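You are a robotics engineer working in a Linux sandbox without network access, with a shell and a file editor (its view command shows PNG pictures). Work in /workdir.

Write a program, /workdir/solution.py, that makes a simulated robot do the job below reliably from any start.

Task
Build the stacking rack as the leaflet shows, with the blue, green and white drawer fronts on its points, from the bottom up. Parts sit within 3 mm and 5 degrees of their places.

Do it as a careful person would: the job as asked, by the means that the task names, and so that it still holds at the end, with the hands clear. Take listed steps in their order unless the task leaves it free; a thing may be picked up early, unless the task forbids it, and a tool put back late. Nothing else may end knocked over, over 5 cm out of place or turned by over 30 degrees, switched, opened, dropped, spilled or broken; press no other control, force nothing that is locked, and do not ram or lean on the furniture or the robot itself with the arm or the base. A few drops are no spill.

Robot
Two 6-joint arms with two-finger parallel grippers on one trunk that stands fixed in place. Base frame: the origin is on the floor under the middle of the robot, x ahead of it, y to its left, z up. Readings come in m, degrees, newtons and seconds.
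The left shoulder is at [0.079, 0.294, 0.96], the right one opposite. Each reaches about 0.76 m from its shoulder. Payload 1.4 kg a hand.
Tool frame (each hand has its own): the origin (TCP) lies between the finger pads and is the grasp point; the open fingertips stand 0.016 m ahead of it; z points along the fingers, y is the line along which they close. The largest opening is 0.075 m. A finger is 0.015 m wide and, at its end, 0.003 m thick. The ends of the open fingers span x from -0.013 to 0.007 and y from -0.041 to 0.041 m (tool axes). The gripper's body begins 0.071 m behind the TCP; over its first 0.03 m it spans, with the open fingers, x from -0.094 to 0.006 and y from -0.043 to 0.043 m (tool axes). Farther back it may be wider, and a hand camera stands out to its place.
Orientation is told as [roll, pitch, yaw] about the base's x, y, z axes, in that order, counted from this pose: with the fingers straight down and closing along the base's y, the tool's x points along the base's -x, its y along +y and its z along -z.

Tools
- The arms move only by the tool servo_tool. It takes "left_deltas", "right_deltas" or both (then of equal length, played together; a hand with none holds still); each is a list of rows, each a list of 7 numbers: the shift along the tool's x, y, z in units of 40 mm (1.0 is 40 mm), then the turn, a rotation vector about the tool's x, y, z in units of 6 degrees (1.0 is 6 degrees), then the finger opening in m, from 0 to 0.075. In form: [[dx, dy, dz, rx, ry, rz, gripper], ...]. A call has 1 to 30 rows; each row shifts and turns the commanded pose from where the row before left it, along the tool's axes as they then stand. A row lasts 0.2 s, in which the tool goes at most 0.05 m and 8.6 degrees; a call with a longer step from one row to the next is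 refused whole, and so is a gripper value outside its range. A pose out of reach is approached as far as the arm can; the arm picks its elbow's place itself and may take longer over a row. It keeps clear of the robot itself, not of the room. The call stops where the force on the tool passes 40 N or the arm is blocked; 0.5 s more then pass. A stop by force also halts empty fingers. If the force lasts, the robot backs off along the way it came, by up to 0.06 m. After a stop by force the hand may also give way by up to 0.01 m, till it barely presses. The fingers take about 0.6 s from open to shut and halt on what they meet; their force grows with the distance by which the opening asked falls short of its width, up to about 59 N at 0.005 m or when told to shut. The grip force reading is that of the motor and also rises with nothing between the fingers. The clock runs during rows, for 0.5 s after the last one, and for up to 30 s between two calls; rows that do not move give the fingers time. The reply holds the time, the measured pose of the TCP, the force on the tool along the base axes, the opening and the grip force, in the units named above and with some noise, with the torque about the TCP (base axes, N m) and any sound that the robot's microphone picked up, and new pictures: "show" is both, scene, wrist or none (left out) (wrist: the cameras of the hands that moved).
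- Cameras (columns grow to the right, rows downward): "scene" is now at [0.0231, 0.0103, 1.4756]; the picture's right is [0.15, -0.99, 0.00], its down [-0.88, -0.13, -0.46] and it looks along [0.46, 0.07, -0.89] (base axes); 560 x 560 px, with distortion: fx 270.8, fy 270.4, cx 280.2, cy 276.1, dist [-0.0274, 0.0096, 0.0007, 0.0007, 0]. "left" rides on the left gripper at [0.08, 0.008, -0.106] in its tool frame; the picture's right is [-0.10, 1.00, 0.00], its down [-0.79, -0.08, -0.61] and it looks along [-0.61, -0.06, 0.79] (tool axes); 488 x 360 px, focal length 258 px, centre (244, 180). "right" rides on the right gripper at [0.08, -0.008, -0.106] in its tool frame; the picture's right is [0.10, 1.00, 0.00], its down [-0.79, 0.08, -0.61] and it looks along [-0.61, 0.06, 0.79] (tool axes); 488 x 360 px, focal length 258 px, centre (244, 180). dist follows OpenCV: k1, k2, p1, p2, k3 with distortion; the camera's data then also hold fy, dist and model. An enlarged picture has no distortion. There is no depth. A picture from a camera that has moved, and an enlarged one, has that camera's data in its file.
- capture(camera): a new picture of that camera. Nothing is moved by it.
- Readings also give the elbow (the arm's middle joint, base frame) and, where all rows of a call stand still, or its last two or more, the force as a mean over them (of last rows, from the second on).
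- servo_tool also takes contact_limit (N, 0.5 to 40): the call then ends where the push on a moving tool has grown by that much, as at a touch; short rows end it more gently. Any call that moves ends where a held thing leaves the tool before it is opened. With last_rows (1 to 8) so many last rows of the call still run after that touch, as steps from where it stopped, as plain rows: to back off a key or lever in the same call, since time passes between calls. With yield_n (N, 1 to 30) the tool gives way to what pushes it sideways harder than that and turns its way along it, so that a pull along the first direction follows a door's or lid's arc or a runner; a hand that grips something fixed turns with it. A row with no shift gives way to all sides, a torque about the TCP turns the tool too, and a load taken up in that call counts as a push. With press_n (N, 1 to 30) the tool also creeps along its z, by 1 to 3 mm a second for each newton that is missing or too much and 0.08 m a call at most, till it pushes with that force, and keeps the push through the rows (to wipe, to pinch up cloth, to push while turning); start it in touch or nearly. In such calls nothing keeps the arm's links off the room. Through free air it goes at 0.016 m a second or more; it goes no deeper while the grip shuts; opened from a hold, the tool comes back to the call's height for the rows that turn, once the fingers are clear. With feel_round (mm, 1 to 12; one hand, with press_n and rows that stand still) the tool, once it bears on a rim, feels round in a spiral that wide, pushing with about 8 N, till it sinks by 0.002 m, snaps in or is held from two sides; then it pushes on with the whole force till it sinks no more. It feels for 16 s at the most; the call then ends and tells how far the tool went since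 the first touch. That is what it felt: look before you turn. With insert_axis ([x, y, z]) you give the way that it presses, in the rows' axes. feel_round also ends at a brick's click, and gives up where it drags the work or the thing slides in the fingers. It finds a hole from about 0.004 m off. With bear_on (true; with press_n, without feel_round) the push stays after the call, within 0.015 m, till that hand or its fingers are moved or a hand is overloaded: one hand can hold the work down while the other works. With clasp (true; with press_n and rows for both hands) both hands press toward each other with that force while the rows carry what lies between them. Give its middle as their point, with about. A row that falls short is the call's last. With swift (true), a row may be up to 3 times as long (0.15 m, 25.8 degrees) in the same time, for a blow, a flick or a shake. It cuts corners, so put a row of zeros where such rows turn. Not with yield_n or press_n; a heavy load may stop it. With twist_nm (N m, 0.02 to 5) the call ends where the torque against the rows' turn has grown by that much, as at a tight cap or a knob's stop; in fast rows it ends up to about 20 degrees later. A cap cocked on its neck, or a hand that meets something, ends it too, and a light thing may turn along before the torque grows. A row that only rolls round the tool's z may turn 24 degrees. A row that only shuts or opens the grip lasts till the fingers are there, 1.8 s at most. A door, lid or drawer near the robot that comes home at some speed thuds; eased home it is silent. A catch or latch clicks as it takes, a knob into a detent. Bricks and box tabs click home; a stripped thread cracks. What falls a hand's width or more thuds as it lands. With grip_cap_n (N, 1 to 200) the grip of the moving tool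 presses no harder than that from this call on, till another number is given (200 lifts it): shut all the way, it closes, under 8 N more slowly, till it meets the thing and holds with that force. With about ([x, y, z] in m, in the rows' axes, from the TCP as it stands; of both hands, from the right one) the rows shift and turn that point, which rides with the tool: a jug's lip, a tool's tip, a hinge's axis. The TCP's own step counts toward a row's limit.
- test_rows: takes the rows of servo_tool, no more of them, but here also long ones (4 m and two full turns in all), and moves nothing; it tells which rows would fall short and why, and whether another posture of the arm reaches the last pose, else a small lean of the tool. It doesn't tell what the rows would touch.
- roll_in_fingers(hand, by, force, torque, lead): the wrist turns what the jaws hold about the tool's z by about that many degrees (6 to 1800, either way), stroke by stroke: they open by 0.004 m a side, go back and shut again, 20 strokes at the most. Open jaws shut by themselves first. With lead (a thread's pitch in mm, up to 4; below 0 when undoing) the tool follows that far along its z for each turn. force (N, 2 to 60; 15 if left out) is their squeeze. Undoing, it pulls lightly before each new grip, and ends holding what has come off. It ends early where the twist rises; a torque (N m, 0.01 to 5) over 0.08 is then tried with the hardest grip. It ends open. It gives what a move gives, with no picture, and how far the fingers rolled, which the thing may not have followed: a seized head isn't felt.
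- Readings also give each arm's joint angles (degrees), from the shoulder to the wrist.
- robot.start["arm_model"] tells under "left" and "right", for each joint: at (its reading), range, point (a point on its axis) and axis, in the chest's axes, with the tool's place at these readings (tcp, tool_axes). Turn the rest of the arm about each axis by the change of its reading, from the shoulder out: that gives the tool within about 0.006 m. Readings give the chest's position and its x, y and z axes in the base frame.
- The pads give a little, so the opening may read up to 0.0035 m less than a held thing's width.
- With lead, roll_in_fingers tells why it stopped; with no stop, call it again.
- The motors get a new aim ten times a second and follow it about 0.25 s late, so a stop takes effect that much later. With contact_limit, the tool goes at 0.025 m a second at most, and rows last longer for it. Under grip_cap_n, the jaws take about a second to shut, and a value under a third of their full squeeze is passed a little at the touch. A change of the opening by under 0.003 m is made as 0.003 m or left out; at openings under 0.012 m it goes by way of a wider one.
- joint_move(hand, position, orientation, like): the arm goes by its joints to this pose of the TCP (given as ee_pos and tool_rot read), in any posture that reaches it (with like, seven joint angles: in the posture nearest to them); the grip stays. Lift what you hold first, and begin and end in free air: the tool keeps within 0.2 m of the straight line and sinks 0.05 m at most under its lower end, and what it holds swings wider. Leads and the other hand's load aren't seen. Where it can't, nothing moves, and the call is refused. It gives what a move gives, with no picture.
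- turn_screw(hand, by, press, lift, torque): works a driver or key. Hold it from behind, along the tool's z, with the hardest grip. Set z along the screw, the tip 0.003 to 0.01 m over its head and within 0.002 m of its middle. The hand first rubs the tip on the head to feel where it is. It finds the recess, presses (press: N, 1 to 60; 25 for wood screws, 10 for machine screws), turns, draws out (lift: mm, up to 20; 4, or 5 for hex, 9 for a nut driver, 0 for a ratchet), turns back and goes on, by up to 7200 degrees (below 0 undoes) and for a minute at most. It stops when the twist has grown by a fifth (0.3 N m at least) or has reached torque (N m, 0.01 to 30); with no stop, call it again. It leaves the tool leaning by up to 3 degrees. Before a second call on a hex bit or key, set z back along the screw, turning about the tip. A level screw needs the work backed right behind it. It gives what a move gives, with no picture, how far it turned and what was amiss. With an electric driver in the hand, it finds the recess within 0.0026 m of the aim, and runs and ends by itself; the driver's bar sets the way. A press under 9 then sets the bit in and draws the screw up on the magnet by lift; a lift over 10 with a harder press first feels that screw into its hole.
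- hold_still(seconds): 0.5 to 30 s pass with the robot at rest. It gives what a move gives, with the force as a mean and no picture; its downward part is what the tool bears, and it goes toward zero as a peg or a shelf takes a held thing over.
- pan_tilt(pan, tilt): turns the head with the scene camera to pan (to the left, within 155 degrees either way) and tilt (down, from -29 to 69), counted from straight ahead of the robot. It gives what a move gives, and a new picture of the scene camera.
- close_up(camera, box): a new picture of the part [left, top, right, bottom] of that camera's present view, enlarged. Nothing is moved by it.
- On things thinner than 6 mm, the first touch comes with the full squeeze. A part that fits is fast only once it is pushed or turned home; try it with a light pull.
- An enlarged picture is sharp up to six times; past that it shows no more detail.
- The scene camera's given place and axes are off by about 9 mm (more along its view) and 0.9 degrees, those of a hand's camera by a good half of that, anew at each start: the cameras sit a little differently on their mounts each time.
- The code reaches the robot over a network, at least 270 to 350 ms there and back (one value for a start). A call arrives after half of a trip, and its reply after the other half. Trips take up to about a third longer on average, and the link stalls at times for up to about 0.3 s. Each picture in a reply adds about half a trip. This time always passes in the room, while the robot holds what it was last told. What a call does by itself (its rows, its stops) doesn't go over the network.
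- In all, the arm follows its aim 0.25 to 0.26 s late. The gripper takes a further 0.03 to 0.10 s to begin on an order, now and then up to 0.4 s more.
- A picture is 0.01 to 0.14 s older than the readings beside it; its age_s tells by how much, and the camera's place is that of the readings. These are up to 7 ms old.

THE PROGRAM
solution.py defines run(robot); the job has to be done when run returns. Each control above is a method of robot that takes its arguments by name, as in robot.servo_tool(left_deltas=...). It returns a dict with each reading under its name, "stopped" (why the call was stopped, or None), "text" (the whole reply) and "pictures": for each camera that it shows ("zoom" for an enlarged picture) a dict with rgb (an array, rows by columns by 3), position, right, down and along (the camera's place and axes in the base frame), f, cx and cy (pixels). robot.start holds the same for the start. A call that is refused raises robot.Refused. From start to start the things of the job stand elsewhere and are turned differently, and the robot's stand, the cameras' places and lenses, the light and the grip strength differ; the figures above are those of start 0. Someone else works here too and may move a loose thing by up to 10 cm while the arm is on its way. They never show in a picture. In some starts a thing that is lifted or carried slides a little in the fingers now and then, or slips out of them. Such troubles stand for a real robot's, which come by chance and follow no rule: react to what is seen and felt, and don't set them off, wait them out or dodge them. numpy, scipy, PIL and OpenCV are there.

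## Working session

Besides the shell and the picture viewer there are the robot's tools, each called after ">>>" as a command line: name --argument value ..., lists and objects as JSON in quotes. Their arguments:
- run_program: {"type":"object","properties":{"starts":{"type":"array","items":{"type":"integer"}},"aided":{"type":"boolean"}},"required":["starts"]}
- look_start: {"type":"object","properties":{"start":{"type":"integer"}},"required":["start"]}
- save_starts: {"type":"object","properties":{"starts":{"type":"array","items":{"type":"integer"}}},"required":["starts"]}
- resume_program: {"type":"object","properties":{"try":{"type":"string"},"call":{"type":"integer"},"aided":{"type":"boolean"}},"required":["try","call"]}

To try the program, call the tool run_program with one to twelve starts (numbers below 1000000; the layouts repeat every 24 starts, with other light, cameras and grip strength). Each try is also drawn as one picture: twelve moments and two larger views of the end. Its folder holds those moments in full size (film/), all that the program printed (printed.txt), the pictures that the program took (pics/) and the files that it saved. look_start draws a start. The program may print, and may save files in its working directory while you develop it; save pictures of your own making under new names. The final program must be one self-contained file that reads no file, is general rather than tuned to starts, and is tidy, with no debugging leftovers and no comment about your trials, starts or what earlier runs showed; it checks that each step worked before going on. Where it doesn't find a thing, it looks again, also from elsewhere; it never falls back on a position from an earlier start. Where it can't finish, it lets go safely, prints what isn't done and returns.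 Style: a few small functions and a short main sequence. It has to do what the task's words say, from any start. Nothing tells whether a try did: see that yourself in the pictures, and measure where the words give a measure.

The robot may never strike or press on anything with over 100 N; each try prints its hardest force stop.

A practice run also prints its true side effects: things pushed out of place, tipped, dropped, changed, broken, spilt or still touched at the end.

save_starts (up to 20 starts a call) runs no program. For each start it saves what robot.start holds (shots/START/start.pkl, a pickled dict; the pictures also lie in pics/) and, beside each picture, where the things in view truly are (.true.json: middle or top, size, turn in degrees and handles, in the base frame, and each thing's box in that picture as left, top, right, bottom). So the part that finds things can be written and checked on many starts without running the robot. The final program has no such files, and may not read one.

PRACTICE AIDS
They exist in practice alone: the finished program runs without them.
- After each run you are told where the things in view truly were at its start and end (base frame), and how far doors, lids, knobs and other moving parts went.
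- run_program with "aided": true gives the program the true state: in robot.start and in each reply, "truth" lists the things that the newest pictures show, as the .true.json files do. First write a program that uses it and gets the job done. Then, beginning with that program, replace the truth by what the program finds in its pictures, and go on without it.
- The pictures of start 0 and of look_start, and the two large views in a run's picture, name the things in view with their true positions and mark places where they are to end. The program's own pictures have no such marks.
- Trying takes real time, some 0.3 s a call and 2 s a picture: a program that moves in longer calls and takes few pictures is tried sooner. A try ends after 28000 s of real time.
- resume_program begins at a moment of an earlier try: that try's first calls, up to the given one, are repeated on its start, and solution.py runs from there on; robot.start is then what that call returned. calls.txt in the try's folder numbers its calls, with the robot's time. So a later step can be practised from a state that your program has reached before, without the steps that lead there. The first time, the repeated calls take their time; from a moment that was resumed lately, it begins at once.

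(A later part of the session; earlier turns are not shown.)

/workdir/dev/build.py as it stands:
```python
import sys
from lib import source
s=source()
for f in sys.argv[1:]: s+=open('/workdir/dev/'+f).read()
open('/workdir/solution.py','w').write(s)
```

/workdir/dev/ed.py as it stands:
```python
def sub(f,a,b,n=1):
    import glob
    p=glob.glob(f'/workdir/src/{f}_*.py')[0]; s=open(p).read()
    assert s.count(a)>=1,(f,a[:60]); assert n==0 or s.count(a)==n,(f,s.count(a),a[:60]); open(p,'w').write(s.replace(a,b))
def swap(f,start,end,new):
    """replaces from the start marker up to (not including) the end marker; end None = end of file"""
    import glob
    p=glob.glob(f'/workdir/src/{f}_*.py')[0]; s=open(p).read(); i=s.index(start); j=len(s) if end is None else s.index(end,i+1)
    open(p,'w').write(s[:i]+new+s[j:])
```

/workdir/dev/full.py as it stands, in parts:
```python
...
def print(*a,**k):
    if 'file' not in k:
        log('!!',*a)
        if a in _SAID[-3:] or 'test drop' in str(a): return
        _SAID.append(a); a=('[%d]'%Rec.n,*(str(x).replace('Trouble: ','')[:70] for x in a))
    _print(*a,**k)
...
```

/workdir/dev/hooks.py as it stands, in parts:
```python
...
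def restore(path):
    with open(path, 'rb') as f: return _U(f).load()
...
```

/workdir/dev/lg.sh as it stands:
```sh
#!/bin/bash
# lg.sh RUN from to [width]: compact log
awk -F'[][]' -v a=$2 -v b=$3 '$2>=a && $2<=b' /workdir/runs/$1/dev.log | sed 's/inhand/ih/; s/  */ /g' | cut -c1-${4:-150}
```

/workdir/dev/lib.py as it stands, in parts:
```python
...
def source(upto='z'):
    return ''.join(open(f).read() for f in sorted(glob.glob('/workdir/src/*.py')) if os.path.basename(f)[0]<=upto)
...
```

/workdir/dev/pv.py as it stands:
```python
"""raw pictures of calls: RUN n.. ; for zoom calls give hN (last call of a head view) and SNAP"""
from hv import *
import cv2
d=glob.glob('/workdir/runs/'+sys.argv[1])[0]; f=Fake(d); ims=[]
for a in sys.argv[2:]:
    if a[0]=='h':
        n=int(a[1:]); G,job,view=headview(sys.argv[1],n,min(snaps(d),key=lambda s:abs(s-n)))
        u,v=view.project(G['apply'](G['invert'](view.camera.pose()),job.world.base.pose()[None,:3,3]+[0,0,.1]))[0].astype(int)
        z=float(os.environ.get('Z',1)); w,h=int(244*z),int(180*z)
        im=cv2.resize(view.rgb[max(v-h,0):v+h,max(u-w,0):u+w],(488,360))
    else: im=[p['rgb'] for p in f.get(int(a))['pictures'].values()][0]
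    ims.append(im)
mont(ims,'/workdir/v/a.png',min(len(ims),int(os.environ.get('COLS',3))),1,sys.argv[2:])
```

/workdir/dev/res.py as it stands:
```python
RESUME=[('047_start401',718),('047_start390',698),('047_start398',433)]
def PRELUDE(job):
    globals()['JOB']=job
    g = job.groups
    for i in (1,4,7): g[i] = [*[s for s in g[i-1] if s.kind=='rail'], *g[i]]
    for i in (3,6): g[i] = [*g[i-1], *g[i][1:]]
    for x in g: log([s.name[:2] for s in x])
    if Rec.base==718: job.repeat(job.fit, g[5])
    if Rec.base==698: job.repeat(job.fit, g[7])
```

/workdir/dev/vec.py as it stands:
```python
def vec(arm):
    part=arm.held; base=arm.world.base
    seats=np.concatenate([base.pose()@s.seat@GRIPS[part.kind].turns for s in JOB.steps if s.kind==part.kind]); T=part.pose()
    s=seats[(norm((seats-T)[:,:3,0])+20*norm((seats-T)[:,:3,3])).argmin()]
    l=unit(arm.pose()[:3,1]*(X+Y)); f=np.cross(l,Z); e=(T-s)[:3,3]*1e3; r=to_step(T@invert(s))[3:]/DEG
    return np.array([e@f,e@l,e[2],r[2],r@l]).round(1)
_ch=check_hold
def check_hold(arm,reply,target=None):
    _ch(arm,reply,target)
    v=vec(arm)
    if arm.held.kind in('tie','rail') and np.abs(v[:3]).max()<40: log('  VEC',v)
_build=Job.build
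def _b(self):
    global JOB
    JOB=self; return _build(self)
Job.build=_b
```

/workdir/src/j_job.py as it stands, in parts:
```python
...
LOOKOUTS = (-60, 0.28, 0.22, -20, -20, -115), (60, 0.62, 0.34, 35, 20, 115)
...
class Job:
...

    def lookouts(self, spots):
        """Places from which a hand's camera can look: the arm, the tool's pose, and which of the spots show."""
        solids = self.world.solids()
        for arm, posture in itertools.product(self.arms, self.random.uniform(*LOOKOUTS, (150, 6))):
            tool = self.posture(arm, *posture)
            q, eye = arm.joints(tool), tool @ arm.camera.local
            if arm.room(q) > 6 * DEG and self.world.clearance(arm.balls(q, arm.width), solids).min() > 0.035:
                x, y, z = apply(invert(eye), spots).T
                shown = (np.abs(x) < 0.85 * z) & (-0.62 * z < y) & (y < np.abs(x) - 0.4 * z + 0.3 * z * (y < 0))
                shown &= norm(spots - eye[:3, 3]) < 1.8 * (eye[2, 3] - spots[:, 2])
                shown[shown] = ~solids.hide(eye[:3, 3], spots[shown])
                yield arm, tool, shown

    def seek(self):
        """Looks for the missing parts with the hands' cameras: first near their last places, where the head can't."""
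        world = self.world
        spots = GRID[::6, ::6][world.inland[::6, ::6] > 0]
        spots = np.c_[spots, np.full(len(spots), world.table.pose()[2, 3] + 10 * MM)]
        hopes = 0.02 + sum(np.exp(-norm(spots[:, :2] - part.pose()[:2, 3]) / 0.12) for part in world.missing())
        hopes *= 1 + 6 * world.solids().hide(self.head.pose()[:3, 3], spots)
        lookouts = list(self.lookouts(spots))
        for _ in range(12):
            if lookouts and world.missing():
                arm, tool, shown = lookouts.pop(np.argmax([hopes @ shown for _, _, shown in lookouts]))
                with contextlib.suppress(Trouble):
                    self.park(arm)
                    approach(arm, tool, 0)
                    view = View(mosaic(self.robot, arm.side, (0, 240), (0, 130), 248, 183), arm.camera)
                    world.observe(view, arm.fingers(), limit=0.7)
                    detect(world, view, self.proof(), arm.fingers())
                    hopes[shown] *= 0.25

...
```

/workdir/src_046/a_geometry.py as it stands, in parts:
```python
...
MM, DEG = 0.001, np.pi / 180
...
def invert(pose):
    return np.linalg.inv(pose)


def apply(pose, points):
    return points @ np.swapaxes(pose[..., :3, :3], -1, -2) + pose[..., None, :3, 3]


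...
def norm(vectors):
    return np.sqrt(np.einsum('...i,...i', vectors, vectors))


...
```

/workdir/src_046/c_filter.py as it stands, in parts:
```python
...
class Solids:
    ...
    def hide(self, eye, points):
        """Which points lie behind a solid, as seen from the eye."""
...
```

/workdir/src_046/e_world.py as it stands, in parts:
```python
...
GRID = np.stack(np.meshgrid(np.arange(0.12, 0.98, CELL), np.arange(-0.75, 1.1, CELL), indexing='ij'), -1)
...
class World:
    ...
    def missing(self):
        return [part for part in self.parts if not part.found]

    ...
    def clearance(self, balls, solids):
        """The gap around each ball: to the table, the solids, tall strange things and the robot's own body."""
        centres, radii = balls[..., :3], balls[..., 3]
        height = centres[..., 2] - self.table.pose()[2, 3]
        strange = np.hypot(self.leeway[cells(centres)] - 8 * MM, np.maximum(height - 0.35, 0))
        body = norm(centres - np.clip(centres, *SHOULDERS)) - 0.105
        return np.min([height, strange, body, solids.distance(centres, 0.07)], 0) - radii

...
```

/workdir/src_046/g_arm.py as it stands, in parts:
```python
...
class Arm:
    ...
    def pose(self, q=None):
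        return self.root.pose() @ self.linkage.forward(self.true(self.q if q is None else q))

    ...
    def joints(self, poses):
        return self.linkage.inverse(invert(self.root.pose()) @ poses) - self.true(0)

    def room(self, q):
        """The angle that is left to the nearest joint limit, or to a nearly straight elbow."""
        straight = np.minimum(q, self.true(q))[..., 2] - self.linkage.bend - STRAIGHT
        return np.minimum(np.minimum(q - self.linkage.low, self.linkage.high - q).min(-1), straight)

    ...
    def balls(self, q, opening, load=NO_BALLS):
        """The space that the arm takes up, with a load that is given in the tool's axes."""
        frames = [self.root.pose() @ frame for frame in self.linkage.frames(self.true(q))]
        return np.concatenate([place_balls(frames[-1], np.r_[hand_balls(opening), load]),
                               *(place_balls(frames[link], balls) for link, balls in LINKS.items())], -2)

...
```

View /workdir/runs/052_start401/film.png

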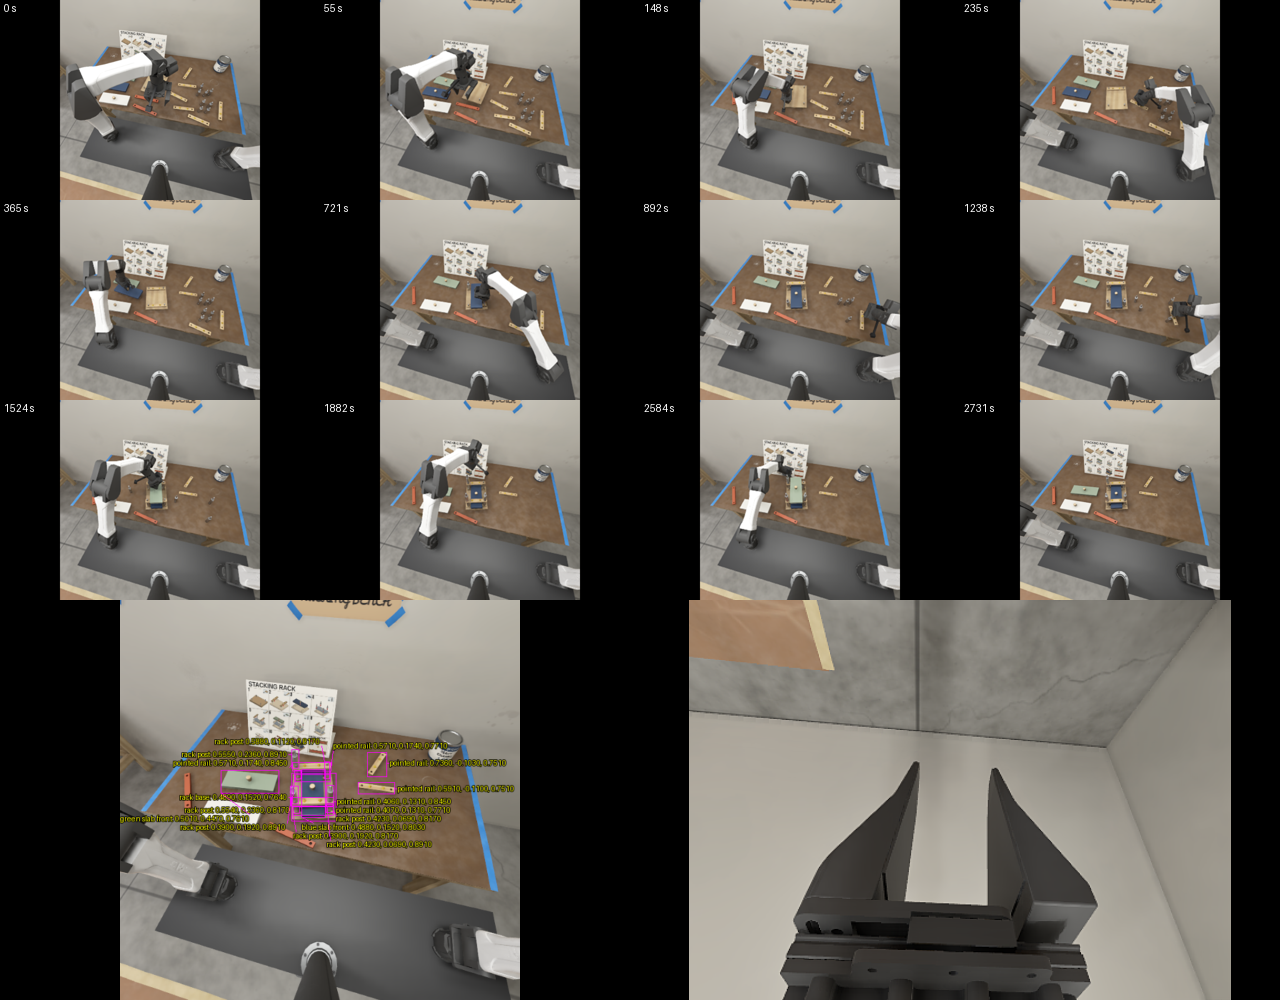

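```bash
cd /workdir/dev; ls ../runs/052_start401/snap | head -3; cat > t30.py <<'E'
import sys,time
REPLAY=True
from lib import source
exec(source()+open('hooks.py').read())
job=restore('/workdir/runs/052_start401/snap/'+sys.argv[1]+'.pkl')
world=job.world
spots = GRID[::6, ::6][world.inland[::6, ::6] > 0]
spots = np.c_[spots, np.full(len(spots), world.table.pose()[2, 3] + 10 * MM)]
print(len(spots), [p.pose()[:3,3] for p in world.missing()])
t=time.time(); L=list(job.lookouts(spots)); print(len(L), time.time()-t, [s.sum() for _,_,s in L][:40])
solids=world.solids()
for arm, posture in list(itertools.product(job.arms, job.random.uniform(*LOOKOUTS, (10, 6)))):
    tool=job.posture(arm,*posture); q=arm.joints(tool)
    print(arm.side, posture.round(2), arm.room(q)/DEG, world.clearance(arm.balls(q, arm.width), solids).min())
E
python3 t30.py 0726; grep -n "def approach" -A28 ../src/i_hands.py; grep -n "def clearance" -A14 ../src/e_world.py; grep -n "def room" -A6 ../src/g_arm.py; grep -n "def joints" -A8 ../src/g_arm.py
```

```text
0718.pkl
0732.pkl
0738.pkl
21:def approach(arm, tool, height, opening=None):
22-    """Travels to a place well above the tool pose, and takes a picture there."""
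23-    arm.travel(arm.nearest(shift(z=height) @ tool), opening)
24-    return arm.picture()
25-
26-
27-def withdraw(arm, height):
28-    """Goes straight up, and takes a picture there."""
29-    arm.rise(height)
30-    return arm.picture()
31-
32-
33-def check_place(arm, reply, part, doubt=NUDGED, anyhow=False):
34-    """Looks at a part that is not held, and at everything else in sight. With anyhow, it may lie on any face."""
35-    share = arm.look(reply, {part: part.doubt(doubt)}).get(part, 0)
36-    if anyhow and lies_otherwise(arm.world, arm.view(reply), part, share, arm.fingers()):
37-        raise Trouble(f'the {part.name} lies otherwise than it seemed')
38-    if share < 0.5:
39-        part.misses += 2
40-        arm.world.vacant += [part.pose()] * part.slides()
41-        raise Trouble(f'the {part.name} is not where it was expected')
42-
43-
44-def check_hold(arm, reply, target=None):
45-    """Looks at the held part, which may have slid, and at what it is to go onto. The table takes it unseen."""
46-    part, world = arm.held, arm.world
47-    world.belief.loosen(part, part.carry(spread(0.4, 0.1, 0.4, 0.1, 0.3, 0.15), arm.pose()))
48-    shares = arm.look(reply, {part: part.carry(SLID, arm.pose())})
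49-    if arm.width < 3 * MM or (shares.get(part, 1) < 0.45 and target is not world.table):
69:    def clearance(self, balls, solids):
70-        """The gap around each ball: to the table, the solids, tall strange things and the robot's own body."""
71-        centres, radii = balls[..., :3], balls[..., 3]
72-        height = centres[..., 2] - self.table.pose()[2, 3]
73-        strange = np.hypot(self.leeway[cells(centres)] - 8 * MM, np.maximum(height - 0.35, 0))
74-        body = norm(centres - np.clip(centres, *SHOULDERS)) - 0.105
75-        return np.min([height, strange, body, solids.distance(centres, 0.07)], 0) - radii
76-
77-    def brush(self, balls):
78-        """Allows for a small shift of each part that the balls may have touched."""
79-        for part in filter(Part.slides, self.known(self.base)):
80-            if (Solids([part.placed()]).distance(balls[:, :3], 0.07) - balls[:, 3]).min() < 1.5 * MM:
81-                self.belief.loosen(part, part.doubt(BRUSHED))
82-
83-    def relation(self, view, part):
83:    def room(self, q):
84-        """The angle that is left to the nearest joint limit, or to a nearly straight elbow."""
85-        straight = np.minimum(q, self.true(q))[..., 2] - self.linkage.bend - STRAIGHT
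86-        return np.minimum(np.minimum(q - self.linkage.low, self.linkage.high - q).min(-1), straight)
87-
88-    def allowed(self, q):
89-        """The nearest joint angles that may be asked for."""
80:    def joints(self, poses):
81-        return self.linkage.inverse(invert(self.root.pose()) @ poses) - self.true(0)
82-
83-    def room(self, q):
84-        """The angle that is left to the nearest joint limit, or to a nearly straight elbow."""
85-        straight = np.minimum(q, self.true(q))[..., 2] - self.linkage.bend - STRAIGHT
86-        return np.minimum(np.minimum(q - self.linkage.low, self.linkage.high - q).min(-1), straight)
87-
88-    def allowed(self, q):Traceback (most recent call last):
  File "/workdir/dev/t30.py", line 5, in <module>
    job=restore('/workdir/runs/052_start401/snap/'+sys.argv[1]+'.pkl')
  File "<string>", line 2341, in restore
FileNotFoundError: [Errno 2] No such file or directory: '/workdir/runs/052_start401/snap/0726.pkl'
```

```bash
cd /workdir/dev; python3 t30.py 0732; cat ../src/g_arm.py
```

```text
2950 [array([0.59, 0.1 , 0.85])]
0 0.10478711128234863 []
left [-0.8   0.4   0.33  2.66 14.52 96.9 ] -19.364134856471484 0.03200000000000001
left [ 29.96   0.3    0.32 -16.53  -7.56  63.24] -28.45715951857786 0.03200000000000001
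left [-35.63   0.58   0.26  -3.37 -12.02  38.05] -101.51785448723395 0.016910698615855285
left [11.52  0.62  0.25 13.03 14.97 94.55] -82.03250619708268 0.03200000000000001
left [-54.44   0.39   0.34  -1.08  10.01  61.02] -49.965364281316866 0.03200000000000001
left [-43.08   0.44   0.23  10.01   2.28 -69.02] 12.087584997584143 0.03200000000000001
left [-11.77   0.59   0.28  29.67   1.06 -99.68] -30.532818864842103 0.03200000000000001
left [ -19.02    0.28    0.29   22.5     2.66 -103.48] 24.589425774275682 0.03200000000000001
left [52.46  0.56  0.25 -9.82 -9.57 53.42] -98.74377714189833 0.03200000000000001
left [-10.27   0.55   0.26  -6.62   2.01  79.49] -90.95837561428282 0.007473646753076787
right [-0.8   0.4   0.33  2.66 14.52 96.9 ] -16.393673283272445 0.03200000000000001
right [ 29.96   0.3    0.32 -16.53  -7.56  63.24] -25.764895110693868 0.03200000000000001
right [-35.63   0.58   0.26  -3.37 -12.02  38.05] -101.08684117030941 0.03200000000000001
right [11.52  0.62  0.25 13.03 14.97 94.55] -81.6057717204272 0.03200000000000001
right [-54.44   0.39   0.34  -1.08  10.01  61.02] -46.969826441365804 0.03200000000000001
right [-43.08   0.44   0.23  10.01   2.28 -69.02] 15.043416751473078 0.03200000000000001
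right [-11.77   0.59   0.28  29.67   1.06 -99.68] -27.0640852319541 0.03200000000000001
right [ -19.02    0.28    0.29   22.5     2.66 -103.48] 26.70001329454811 0.03200000000000001
right [52.46  0.56  0.25 -9.82 -9.57 53.42] -98.85314593050852 0.0050766332554844085
right [-10.27   0.55   0.26  -6.62   2.01  79.49] -90.42092661290447 0.03200000000000001


# ---------------------------------------------------------------- the arms

STIFFNESS = np.array([80, 80, 80, 10, 10, 10.0])            # N m a radian
SHAKE = np.outer([0.8, -0.62, 0.46, -0.32, 0.2, -0.1, 0], [1, 0, 0, 0, 1, 1]) * DEG  # frees joints from friction
LEANS = np.arange(-40, 20) * DEG
STRAIGHT = 15 * DEG                                         # with a straighter elbow the arm is unsteady
CRUISE = 0.11                                               # over the table; clears a standing post
DETOURS = [(up, back) for up in (0, 0.03, 0.06, 0.1, 0.15, 0.21) for back in (0, 0.06, 0.14)]
WEIGHTS = {'front': 2.6, 'post': 0.6, 'rail': 0.25, 'tie': 0.3, 'base': 0.0}  # N


def ball_row(a, b, radius):
    """Balls that fill the space between two centres (mm)."""
    count = 1 + int(np.ceil(norm(np.subtract(b, a)) / (1.4 * radius)))
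    return np.c_[np.linspace(a, b, count), np.full(count, radius)] * MM


FINGER = np.concatenate([ball_row((6.5 - r, r, z), (back + r, r, z), r) for z, back, r in (
    (14.3, -6.5, 1.7), (10.5, -10, 2.2), (5.5, -14, 2.9), (-1, -19, 3.7), (-9, -26, 4.9), (-19, -36, 6.5),
    (-32, -52, 9.5), (-50, -92, 14))])
HAND = np.concatenate([*(ball_row((-6, y, -77), (-85, y, -77), 14) for y in (-33, -11, 11, 33)),
                       ball_row((-44, 0, -110), (-44, 0, -175), 30), ball_row((-85, -15, -97), (-85, 15, -97), 15),
                       ball_row((-5, 0, -122), (65, 0, -122), 9), ball_row((86, -8, -122), (86, 8, -122), 15)])
LINKS = {2: ball_row((0, 0, 0), (0, 0, 252), 38),
         3: np.r_[ball_row((-45, 0, 74), (-80, 0, 74), 32), ball_row((-45, 0, 30), (-45, 0, 30), 35)]}


def place_balls(poses, balls):
    centres = apply(poses, balls[:, :3])
    return np.concatenate([centres, np.broadcast_to(balls[:, 3:], centres.shape[:-1] + (1,))], -1)


def hand_balls(opening):
    finger = FINGER + [0, opening / 2, 0, 0]
    return np.r_[finger, finger * [1, -1, 1, 1], HAND]


class Arm:
    """One arm: where its tool truly is, and how to bring it somewhere.

    Joint angles are those of the readings; poses are true ones.
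    """

    def __init__(self, robot, world, side):
        self.robot, self.world, self.side, self.held, self.grips = robot, world, side, None, None
        belief, start = world.belief, robot.start
        self.linkage = Linkage(start['arm_model'][side], np.array(start['chest position']))
        self.root = Frame(belief, None, np.eye(4), spread(2, 2, 2, 0.1, 0.1, 0.1))
        self.offset, self.drift = Angles(belief, np.eye(6) * (2.5 * DEG) ** 2), Angles(belief, DRIFT)
        self.aim = self.reading(start)
        self.q, self.width = self.linkage.inverse(self.aim), start[side + '_grip_width']
        self.opening, self.lag = self.width, np.zeros(6)
        mount = invert(self.aim) @ camera_pose(start['pictures'][side])
        self.camera = Frame(belief, self, mount, spread(4, 4, 5, 0.7, 0.7, 0.7))
        self.home = np.array([90 if side == 'left' else -90, 0, 80, 80, 0, 0]) * DEG

    def reading(self, reply):
        pose = shift(*reply[self.side + '_ee_pos'])
        pose[:3, :3] = Rotation.from_euler('xyz', reply[self.side + '_tool_rot'], degrees=True).as_matrix()
        return pose @ turn(1, np.pi)

    def true(self, q):
        return q + self.offset.value + self.drift.value

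    def pose(self, q=None):
        return self.root.pose() @ self.linkage.forward(self.true(self.q if q is None else q))

    def level_axes(self):
        """Ahead, aside and up for the hand, as columns."""
        aside = unit(self.pose()[:3, 1] * (X + Y))
        return np.c_[np.cross(aside, Z), aside, Z]

    def jacobian(self):
        out, screws = self.root.jacobian(), self.linkage.screws(self.true(self.q))
        out[:, self.offset.slot] = out[:, self.drift.slot] = adjoint(self.root.pose()) @ screws
        return out

    def joints(self, poses):
        return self.linkage.inverse(invert(self.root.pose()) @ poses) - self.true(0)

    def room(self, q):
        """The angle that is left to the nearest joint limit, or to a nearly straight elbow."""
        straight = np.minimum(q, self.true(q))[..., 2] - self.linkage.bend - STRAIGHT
        return np.minimum(np.minimum(q - self.linkage.low, self.linkage.high - q).min(-1), straight)

    def allowed(self, q):
        """The nearest joint angles that may be asked for."""
        lack = np.maximum(self.linkage.bend + STRAIGHT - DEG - q[..., 2:3], 0)
        return np.clip(q + lack * [0, -0.5, 1, -0.5, 0, 0], self.linkage.low + 1.5 * DEG, self.linkage.high - 1.5 * DEG)

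    def nearest(self, poses):
        """Joint angles for poses in free air; to reach them, the tool leans about its TCP as little as will do."""
        x, y, z = np.moveaxis(poses[..., None, :3, 3], -1, 0)
        pivots = shift(x, y, z) @ turn(2, np.arctan2(y - self.linkage.hub[1], x - self.linkage.hub[0]))
        q = self.joints(pivots @ turn(1, LEANS) @ invert(pivots) @ poses[..., None, :, :])
        best = (np.abs(LEANS) + 8 * np.maximum(4 * DEG - self.room(q), 0)).argmin(-1)
        return self.allowed(np.take_along_axis(q, best[..., None, None], -2)[..., 0, :])

    def load(self):
        """Small balls along the held part's edges, in the tool's axes."""
        points = apply(self.held.local, self.held.shape.edges[::3, :3]) if self.held else NO_BALLS[:, :3]
        return np.c_[points, np.full(len(points), MM)]

    def balls(self, q, opening, load=NO_BALLS):
        """The space that the arm takes up, with a load that is given in the tool's axes."""
        frames = [self.root.pose() @ frame for frame in self.linkage.frames(self.true(q))]
        return np.concatenate([place_balls(frames[-1], np.r_[hand_balls(opening), load]),
                               *(place_balls(frames[link], balls) for link, balls in LINKS.items())], -2)

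    def space(self, q, opening):
        """The arm's balls with a margin that grows away from the fingers, and those of the hand's way down."""
        balls = self.balls(q, opening)
        far = norm(balls[..., :3] - self.pose(q)[..., None, :3, 3])
        balls[..., 3] += np.clip(0.06 * far - 2 * MM, 0, 0.012)
        hand = balls[..., 2 * len(FINGER):, :][..., :len(HAND), :]
        return np.concatenate([balls, *(hand + [0, 0, up, 0] for up in (0.03, 0.06))], -2)

    def droop(self, q):
        """How far the held part's weight bends each joint."""
        if not self.held:
            return np.zeros(6)
        force, centre = WEIGHTS[self.held.kind] * Z, (self.pose(q) @ self.held.local)[:3, 3]
        return self.linkage.screws(self.true(q)).T @ np.r_[force, np.cross(centre, force)] / STIFFNESS

    def lead(self, q):
        """Where to aim so that the tool, with its lag and load, comes to rest at those joint angles."""
        pose = self.linkage.forward(self.allowed(q) + self.droop(q))
        pose = upright(pose) @ from_step(self.lag) @ invert(upright(pose)) @ pose
        return self.linkage.forward(self.allowed(self.linkage.inverse(pose)))

    def learn(self, goal, share, most):
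        """Adds a share of the tool's miss to the lag, up to the most in shift and in turn."""
        miss = np.r_[(goal - self.pose())[:3, 3], to_step(goal @ invert(self.pose()))[3:]]
        self.lag = np.clip(self.lag + share * miss, -np.repeat(most, 3), np.repeat(most, 3))

    def drive(self, path, opening=None, rest=1, show=False):
        """Follows joint angles row by row. Gives the reply."""
        if any(self.room(q) < -30 * DEG for q in path):
            raise Trouble(f'the way leads out of the {self.side} arm\'s reach')
        self.opening = np.clip(self.opening if opening is None else opening, 0, 0.075)
        rows = []
        for aim in map(self.lead, path):
            while norm(to_step(invert(self.aim) @ aim)) > 1e-6:
                step = to_step(invert(self.aim) @ aim)
                step /= np.ceil(max(norm(step[:3]) / 0.048, norm(step[3:]) / (8.3 * DEG)))
                rows.append([*(step[:3] / 0.04), *(step[3:] / (6 * DEG)), self.opening])
                self.aim = self.aim @ from_step(step)
        rows += [[0, 0, 0, 0, 0, 0, self.opening]] * max(rest, not rows)
        for first in range(0, len(rows), 30):
            deltas = {self.side + '_deltas': np.array(rows[first:first + 30], float).tolist()}
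            reply = self.robot.servo_tool(**deltas, show='wrist' if show and first + 30 >= len(rows) else 'none')
            self.sense(reply)
            if reply['stopped'] or 'out of reach' in reply['text']:
                self.regain(reply)
                raise Trouble(f"the {self.side} arm fell short: {reply['stopped'] or 'out of reach'}")
        self.world.brush(place_balls(self.pose(), hand_balls(self.width)))
        return reply

    def sense(self, reply):
        q = self.linkage.inverse(self.reading(reply))
        keep = np.exp(-np.abs(q - self.q).max() / (30 * DEG) - 0.01)
        self.drift.value *= keep
        self.world.belief.loosen(self.drift, (1 - keep ** 2) * DRIFT, keep)
        self.q, self.width = q, reply[self.side + '_grip_width']

    def regain(self, reply):
        """After a stop the robot's aim is unknown, so it is set to where the tool stands."""
        self.aim = self.reading(reply)
        with contextlib.suppress(self.robot.Refused):
            self.sense(self.robot.joint_move(hand=self.side, position=reply[self.side + '_ee_pos'],
                                             orientation=reply[self.side + '_tool_rot'],
                                             like=reply[self.side + '_joint angles']))

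    def sweep(self, a, b, step=0.035):
        """Joint angles that lead evenly from one posture to another."""
        poses = self.linkage.forward(np.linspace(a, b, 6))
        steps = np.array([to_step(invert(one) @ other) for one, other in zip(poses, poses[1:])])
        count = int(np.ceil(5 * max(norm(steps[:, :3]).max(), 0.3 * norm(steps[:, 3:]).max(), 1e-6) / step))
        return np.linspace(a, b, count + 1)[1:]

    def route(self, goal, opening):
        """A path to the goal's joint angles that keeps clear of everything."""
        solids, load = self.world.solids(self.held), self.load()
        ends = self.pose(np.array([self.q, goal]))[:, :3, 3]

        @functools.cache
        def tightest(a, b):
            path = self.sweep(a, b, 0.015)
            away = norm(self.pose(path)[:, None, :3, 3] - ends).min(1)
            gaps = self.world.clearance(self.balls(path, opening, load), solids).min(1)
            return gaps[gaps < 0.35 * away - 2 * MM].min(initial=np.inf)

        def stations(q):
            out = turn(2, q[0])[:3, 0]
            moves = np.array([up * Z - back * out for up, back in DETOURS])
            found = np.r_[[q], self.nearest(shift(*moves[1:].T) @ self.pose(q))]
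            balls = self.balls(found, opening, load)
            low = np.maximum(self.world.table.pose()[2, 3] + CRUISE - (balls[..., 2] - balls[..., 3]).min(1), 0)
            brink = np.maximum(0.08 - self.world.inland[cells(self.pose(found)[:, :3, 3])], 0) * bool(self.held)
            return zip(norm(moves) + 5 * low * (norm(ends[0, :2] - ends[1, :2]) > 0.06) + 2 * brink, found)

        pairs = sorted(itertools.product(stations(self.q), stations(goal)), key=lambda pair: pair[0][0] + pair[1][0])
        for gap, ((_, a), (_, b)) in itertools.product((0.022, 0.01, 0.003, -0.003), pairs):
            if all(tightest(tuple(one), tuple(other)) > gap for one, other in ((self.q, a), (b, goal), (a, b))):
                return np.concatenate([self.sweep(self.q, a), self.sweep(a, b), self.sweep(b, goal)])
        raise Trouble(f'the {self.side} arm has no clear path')

    def travel(self, goal, opening=None):
        self.drive(self.route(goal, max(self.width, opening or 0)), opening)

    def descend(self, path, show):
        """Follows a path close to the parts, unless more than the fingers would come near the rack on it."""
        balls = self.balls(path, 0)[:, 2 * len(FINGER):]
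        rack = Solids(part.planned() for part in self.world.known() if part.step)
        if (rack.distance(balls[..., :3], 0.07) - balls[..., 3]).min() < 2 * MM:
            raise Trouble(f'the {self.side} hand would knock against the rack')
        return self.drive(path, show=show)

    def hover(self, goal, learning):
        """Comes down on the goal from just above it, and learns by how much the tool lags."""
        down = self.allowed(self.joints(shift(z=np.linspace(8 * MM, 0, len(SHAKE))) @ goal))
        reply = self.descend(np.r_[self.sweep(self.q, down[0], 0.025), down + SHAKE], True)
        self.learn(goal, learning, (15 * MM, 3 * DEG))
        return reply

    def plumb(self, goal, start, end, step, show=False, up=Z):
        """Moves straight between two heights over the goal, and at the end no longer bears what it holds."""
        heights = np.linspace(start, end, 2 + int(abs(end - start) / step))[1:]
        path = self.joints(shift(*np.outer(up, heights)) @ goal)
        return self.descend(np.r_[path, path[-1] - np.outer([0.5, 1], self.droop(path[-1]))], show)

    def rise(self, height, up=Z):
        """Goes straight up, slowly at first, as far as the joints allow."""
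        heights = np.r_[3, 6, 10, 15, 21, 28, np.arange(40, 200, 15)] * MM
        self.drive(self.nearest(shift(*np.outer(up, heights[heights <= height + MM])) @ self.pose()))

    def grip(self, opening):
        self.drive([], opening, rest=3)

    def picture(self):
        """A reply with a picture that is taken once the arm is at rest."""
        return self.drive([], show=True)

    def fingers(self):
        """The balls of the hand that can be in its camera's view."""
        return place_balls(self.pose(), hand_balls(self.width)[:2 * len(FINGER) + 24])

    def view(self, reply):
        return View(reply['pictures'][self.side], self.camera)

    def look(self, reply, doubts=(), limit=0.5):
        """Brings the world up to date with the hand camera's picture in the reply."""
        return self.world.observe(self.view(reply), self.fingers(), doubts, limit)
```

```bash
cd /workdir/dev; cat > /tmp/e.py <<'E'
from ed import *
swap('j','    def lookouts(self, spots):','    def seek(self):','''    def lookouts(self, spots):
        """Places from which a hand's camera can look: the arm, the tool's pose, and which of the spots show."""
        solids = self.world.solids()
        for arm in self.arms:
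            tools = self.posture(arm, *self.random.uniform(*LOOKOUTS, (800, 6)).T)
            for tool in tools[arm.room(arm.joints(tools)) > 6 * DEG]:
                if self.world.clearance(arm.balls(arm.joints(tool), arm.width), solids).min() > 0.025:
                    eye = tool @ arm.camera.local
                    x, y, z = apply(invert(eye), spots).T
                    shown = (np.abs(x) < 0.85 * z) & (-0.62 * z < y) & (y < np.clip(np.abs(x) - 0.2 * z, 0, 0.6 * z))
                    shown &= norm(spots - eye[:3, 3]) < 1.8 * (eye[2, 3] - spots[:, 2])
                    shown[shown] = ~solids.hide(eye[:3, 3], spots[shown])
                    yield arm, tool, shown

''')
E
PYTHONPATH=. python3 /tmp/e.py; cat ed.py; sed -n '/def lookouts/,/def scene/p' ../src/j_job.py | head -24; cat > t30.py <<'E'
import sys,time
REPLAY=True
from lib import source
exec(source()+open('hooks.py').read())
job=restore('/workdir/runs/052_start401/snap/'+sys.argv[1]+'.pkl')
world=job.world
spots = GRID[::6, ::6][world.inland[::6, ::6] > 0]
spots = np.c_[spots, np.full(len(spots), world.table.pose()[2, 3] + 10 * MM)]
spots[0]=[0.619,0.17,0.755]
print(len(spots), [p.pose()[:3,3] for p in world.missing()])
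t=time.time(); L=list(job.lookouts(spots)); print(len(L), time.time()-t, [int(s.sum()) for _,_,s in L][:40], sum(s[0] for _,_,s in L))
for a,T,s in L:
    if s[0]: print(a.side,T[:3,3],(T@a.camera.local)[:3,3])
seen=sum(s*1 for _,_,s in L)
im=np.zeros((700,500,3),np.uint8)
for p,n in zip(spots,seen): cv2.circle(im,(int((p[0])*400),int((1.0-p[1])*400)),3,(0,0,255) if n==0 else (min(255,40+int(n)*10),)*3,-1)
cv2.imwrite('/workdir/v/a.png',im)
E
python3 t30.py 0732; python3 pv.py 052_start401 28
```

```text
def sub(f,a,b,n=1):
    import glob
    p=glob.glob(f'/workdir/src/{f}_*.py')[0]; s=open(p).read()
    assert s.count(a)>=1,(f,a[:60]); assert n==0 or s.count(a)==n,(f,s.count(a),a[:60]); open(p,'w').write(s.replace(a,b))
def swap(f,start,end,new):
    """replaces from the start marker up to (not including) the end marker; end None = end of file"""
    import glob
    p=glob.glob(f'/workdir/src/{f}_*.py')[0]; s=open(p).read(); i=s.index(start); j=len(s) if end is None else s.index(end,i+1)
    open(p,'w').write(s[:i]+new+s[j:])
    def lookouts(self, spots):
        """Places from which a hand's camera can look: the arm, the tool's pose, and which of the spots show."""
        solids = self.world.solids()
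        for arm in self.arms:
            tools = self.posture(arm, *self.random.uniform(*LOOKOUTS, (800, 6)).T)
            for tool in tools[arm.room(arm.joints(tools)) > 6 * DEG]:
                if self.world.clearance(arm.balls(arm.joints(tool), arm.width), solids).min() > 0.025:
                    eye = tool @ arm.camera.local
                    x, y, z = apply(invert(eye), spots).T
                    shown = (np.abs(x) < 0.85 * z) & (-0.62 * z < y) & (y < np.clip(np.abs(x) - 0.2 * z, 0, 0.6 * z))
                    shown &= norm(spots - eye[:3, 3]) < 1.8 * (eye[2, 3] - spots[:, 2])
                    shown[shown] = ~solids.hide(eye[:3, 3], spots[shown])
                    yield arm, tool, shown

    def seek(self):
        """Looks for the missing parts with the hands' cameras: first near their last places, where the head can't."""
        world = self.world
        spots = GRID[::6, ::6][world.inland[::6, ::6] > 0]
        spots = np.c_[spots, np.full(len(spots), world.table.pose()[2, 3] + 10 * MM)]
        hopes = 0.02 + sum(np.exp(-norm(spots[:, :2] - part.pose()[:2, 3]) / 0.12) for part in world.missing())
        hopes *= 1 + 6 * world.solids().hide(self.head.pose()[:3, 3], spots)
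        lookouts = list(self.lookouts(spots))
        for _ in range(12):
            if lookouts and world.missing():
2950 [array([0.59, 0.1 , 0.85])]
490 1.9141433238983154 [101, 276, 183, 252, 136, 153, 366, 201, 311, 101, 459, 261, 252, 273, 413, 362, 517, 521, 437, 335, 530, 92, 479, 325, 512, 518, 328, 368, 350, 602, 312, 344, 226, 641, 316, 205, 172, 406, 276, 284] 4
left [0.57 0.34 1.03] [0.54 0.43 1.12]
left [0.55 0.54 0.98] [0.46 0.59 1.06]
left [0.51 0.4  1.02] [0.49 0.49 1.12]
left [0.59 0.19 0.99] [0.58 0.24 1.11]Traceback (most recent call last):
  File "/workdir/dev/pv.py", line 11, in <module>
    else: im=[p['rgb'] for p in f.get(int(a))['pictures'].values()][0]
             ~~~~~~~~~~~~~~~~~~~~~~~~~~~~~~~~~~~~~~~~~~~~~~~~~~~~~~^^^
IndexError: list index out of range
```

View /workdir/v/a.png

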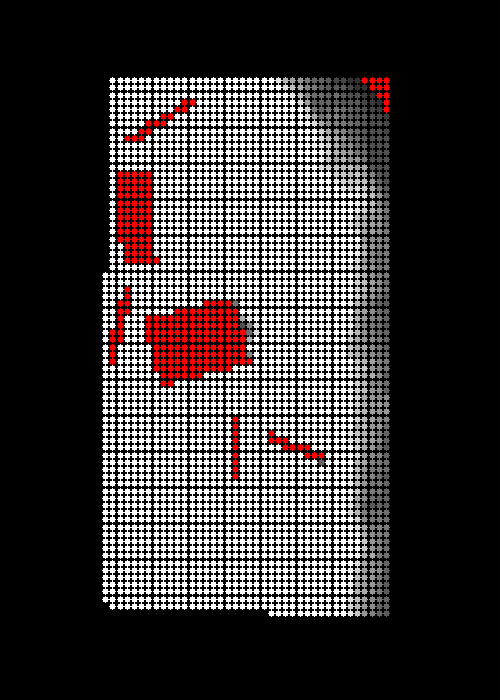

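```bash
cd /workdir/dev; cat > /tmp/e.py <<'E'
from ed import *
sub('j','''                    x, y, z = apply(invert(eye), spots).T
                    shown = (np.abs(x) < 0.85 * z) & (-0.62 * z < y) & (y < np.clip(np.abs(x) - 0.2 * z, 0, 0.6 * z))
''','''                    x, y, z = apply(invert(eye), spots).T
                    fingers = np.clip(1.3 * np.abs(x) - 0.36 * z, -0.14 * z, 0.48 * z)
                    shown = (np.abs(x) < 0.85 * z) & (-0.62 * z < y) & (y < fingers)
''')
E
PYTHONPATH=. python3 /tmp/e.py; python3 t30.py 0732; python3 build.py hooks.py full.py vec.py res.py
```

```text
2950 [array([0.59, 0.1 , 0.85])]
490 1.7773973941802979 [99, 272, 183, 221, 130, 108, 295, 191, 244, 101, 413, 208, 215, 273, 329, 346, 428, 468, 378, 329, 441, 92, 420, 290, 475, 465, 328, 368, 343, 565, 305, 334, 213, 616, 259, 205, 172, 361, 242, 254] 2
left [0.55 0.54 0.98] [0.46 0.59 1.06]
left [0.59 0.19 0.99] [0.58 0.24 1.11]
```

>>> resume_program --try "047_start401" --call 718 --aided true

```text
start 401: the program ran to its end; ended at 3332 s after 613 calls; force stops 0; side effects: none; picture: runs/054_start401/film.png
truly, at the start (base frame, m): rack base middle [0.556, 0.17, 0.764], turned 172.0 degrees; pointed rail middle [0.298, -0.217, 0.751], turned 166.0 degrees; pointed rail middle [0.367, -0.101, 0.751], turned 4.0 degrees; blue slab front middle [0.464, 0.514, 0.761], turned -90.0 degrees; rack post middle [0.369, -0.218, 0.785], turned -83.0 degrees; rack post middle [0.514, -0.202, 0.785], turned -53.0 degrees; rack post middle [0.43, -0.236, 0.785], turned -55.0 degrees; rack post middle [0.517, -0.256, 0.785], turned -87.0 degrees; pointed rail middle [0.463, -0.046, 0.751], turned -19.0 degrees; pointed rail middle [0.407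, -0.381, 0.751], turned -96.0 degrees; green slab front middle [0.599, 0.475, 0.761], turned -96.0 degrees; rack post middle [0.371, -0.269, 0.785], turned -56.0 degrees; rack post middle [0.42, -0.288, 0.785], turned -91.0 degrees; rack post middle [0.573, -0.22, 0.785], turned -93.0 degrees; rack post middle [0.538, -0.295, 0.785], turned -80.0 degrees; pointed rail middle [0.591, -0.11, 0.751], turned 3.0 degrees
truly, at the end (base frame, m): rack base middle [0.489, 0.152, 0.764], turned -165.0 degrees; pointed rail middle [0.571, 0.174, 0.845], turned -165.0 degrees; pointed rail middle [0.571, 0.174, 0.771], turned 15.0 degrees; blue slab front middle [0.488, 0.152, 0.803], turned -165.0 degrees; rack post middle [0.588, 0.113, 0.817], turned 149.0 degrees; rack post middle [0.554, 0.235, 0.891], turned -54.0 degrees; rack post middle [0.554, 0.236, 0.817], turned 74.0 degrees; rack post middle [0.619, 0.17, 0.751], turned -165.0 degrees; pointed rail middle [0.407, 0.131, 0.771], turned 15.0 degrees; pointed rail middle [0.407, 0.131, 0.845], turned 15.0 degrees; green slab front middle [0.485, 0.532, 0.761], turned -79.0 degrees; rack post middle [0.39, 0.193, 0.891], turned 94.0 degrees; rack post middle [0.423, 0.069, 0.817], turned 57.0 degrees; rack post middle [0.39, 0.192, 0.817], turned -21.0 degrees; rack post middle [0.423, 0.069, 0.891], turned 12.0 degrees; pointed rail middle [0.591, -0.11, 0.751], turned 3.0 degrees
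[75] a post is out of reach.
[178] a post was not to be seen.
[303] the post is not where it was expected.
[460] the tie lies otherwise than it seemed.
[511] a tie is out of reach.
[575] a post is out of reach.
[612] Giving up the work makes no headway
[613] Not fitted: green front, post, rail, rail, white front, tie, tie.
```

```bash
cd /workdir/dev; ./sm.sh '054*'; ./lg.sh 054_start401 6 50 200
```

```text
=== 054_start401
S [8]== seek done 13 <po15 0.80/19 table [0.61 0.2 0.75] tilt 90> {gr2 [-0.4 0.3] true [0. -0.]} [75]!! a post is out of reach. S [84]== seek done 13 [171]MISSING po15 [171]== seek done 13 <po15 0.77/20 table [0.86 0.03 0.75] tilt 90> [178]!! a post was not to be seen. S [186]MISSING po15 [186]== seek done 13 <po15 0.70/12 table [0.98 0.04 0.75] tilt 90> [234]!! a post was not to be seen. S [242]MISSING po15 [242]== seek done 13 <po15 0.76/4 lean [0.7 0.44 0.75] tilt 3> [293]!! a post was not to be seen. S.. [301]L:po15 [303]!! post is not where it was expected. S <po15 0.70/3 lean [0.68 0.13 0.75] tilt 11>.. [311]L:gr2 >.. [326]L:po15 [328]!! post is not where it was expected. S <po15 0.66/0 lean [0.65 0.13 0.76] tilt 84> [337]!! a post is out of reach. S <po15 0.65/8 table [0.72 0.12 0.74] tilt 0> [343]L:gr2 >.... [358]!! a post is out of reach. S [366]== seek done 13 <po15 0.79/23 table [0.86 0.04 0.75] tilt 90> [396]!! a post is out of reach. S [404]== seek done 13 <po15 0.65/7 table [0.31 0.1 0.75] tilt 90> [457]L:ti5 <ti5 0.94/42 lean [0.3 0.19 0.74] tilt 9> [460]!! tie lies otherwise than it seemed. S <po15 0.70/4 lean [0.59 0.12 0.89] tilt 92>.. [469]R:ti5 >.... [487]L:po15 [490]!! post is not where it was expected. S.. [499]L:po15 [502]!! post is not where it was expected. S <ti5 0.80/32 lean [ 0.46 -0.15 0.75] tilt 41>.. [511]!! a tie is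 out of reach. S <ti5 0.75/33 table [ 0.46 -0.16 0.74] tilt 0> <po15 0.79/8 lean [0.63 0.2 0.86] tilt 88> [517]L:gr2 >.. [532]R:po15s [535]!! post is not where it was expected. S [544]R:po15 [547]!! post is not where it was expected. S [556]L:po15s [560]!! post is not where it was expected. S [569]== seek done 12 <po15 0.69/6 table [0.99 0.05 0.75] tilt 90> [575]!! a post is out of reach. S [583]== seek done 12 <po15 0.76/16 table [0.61 0.2 0.75] tilt 90> [612]!! a post is out of reach. [612]!! Giving up work makes no headway [613]!! Not fitted: green front, post, rail, rail, white front, tie, tie. END calls 613 cpu 462
[8] see cam0.0mm/0.00 ti4:0.88 ti5:0.83 ra10:0.92 gr2:0.90 wh3:0.98 ba0:0.97 ra11:0.93 ra8:0.80 ra6:0.88 ra7:0.89 bl1:0.97 po18:0.82 po16:0.94 ra9:0.79 po14:0.92 po19:0.93 *po17:0.90 *po12:0.91 *po13:
[8] == seek done 13
[15] see cam1.4mm/0.44 ra11:0.82 gr2:0.99 ba0:0.95 ti5:0.74 po17:0.70 po12:0.94 po19:0.92 po16:0.88 ra6:0.73 ra8:0.82 ra9:0.88 ra10:0.98
[24] see cam0.9mm/0.33 ti5:0.89 gr2:0.97 ba0:0.89 po16:0.84 bl1:0.89 ra6:0.89 po12:0.88 ra7:0.86 po14:0.87 po13:0.93 ra9:0.92 ra8:0.94 ra10:0.87
[32] see cam1.7mm/0.22 wh3:0.97 ti5:0.82 ba0:0.95 po12:0.73 bl1:0.89 gr2:0.93
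[39] see cam1.6mm/0.29 ra11:0.92 ra10:0.89 po13:0.90 gr2:0.92 po16:0.87 ba0:0.86 ra6:0.91 bl1:0.91 po14:0.87 ra7:0.86 ra8:0.92 ra9:0.90
[46] see cam1.0mm/0.17 wh3:0.96 ti4:0.94 po17:0.87 ba0:0.94 ti5:0.96 po18:0.82 ra7:0.93 ra6:0.75
```

```bash
cd /workdir; cp -r src src_054; cd dev; python3 lint.py; python3 build.py hooks.py full.py vec.py
```

```text
lines 2294 over120 []
unused top ['run']
unused methods []
unused attrs []
```

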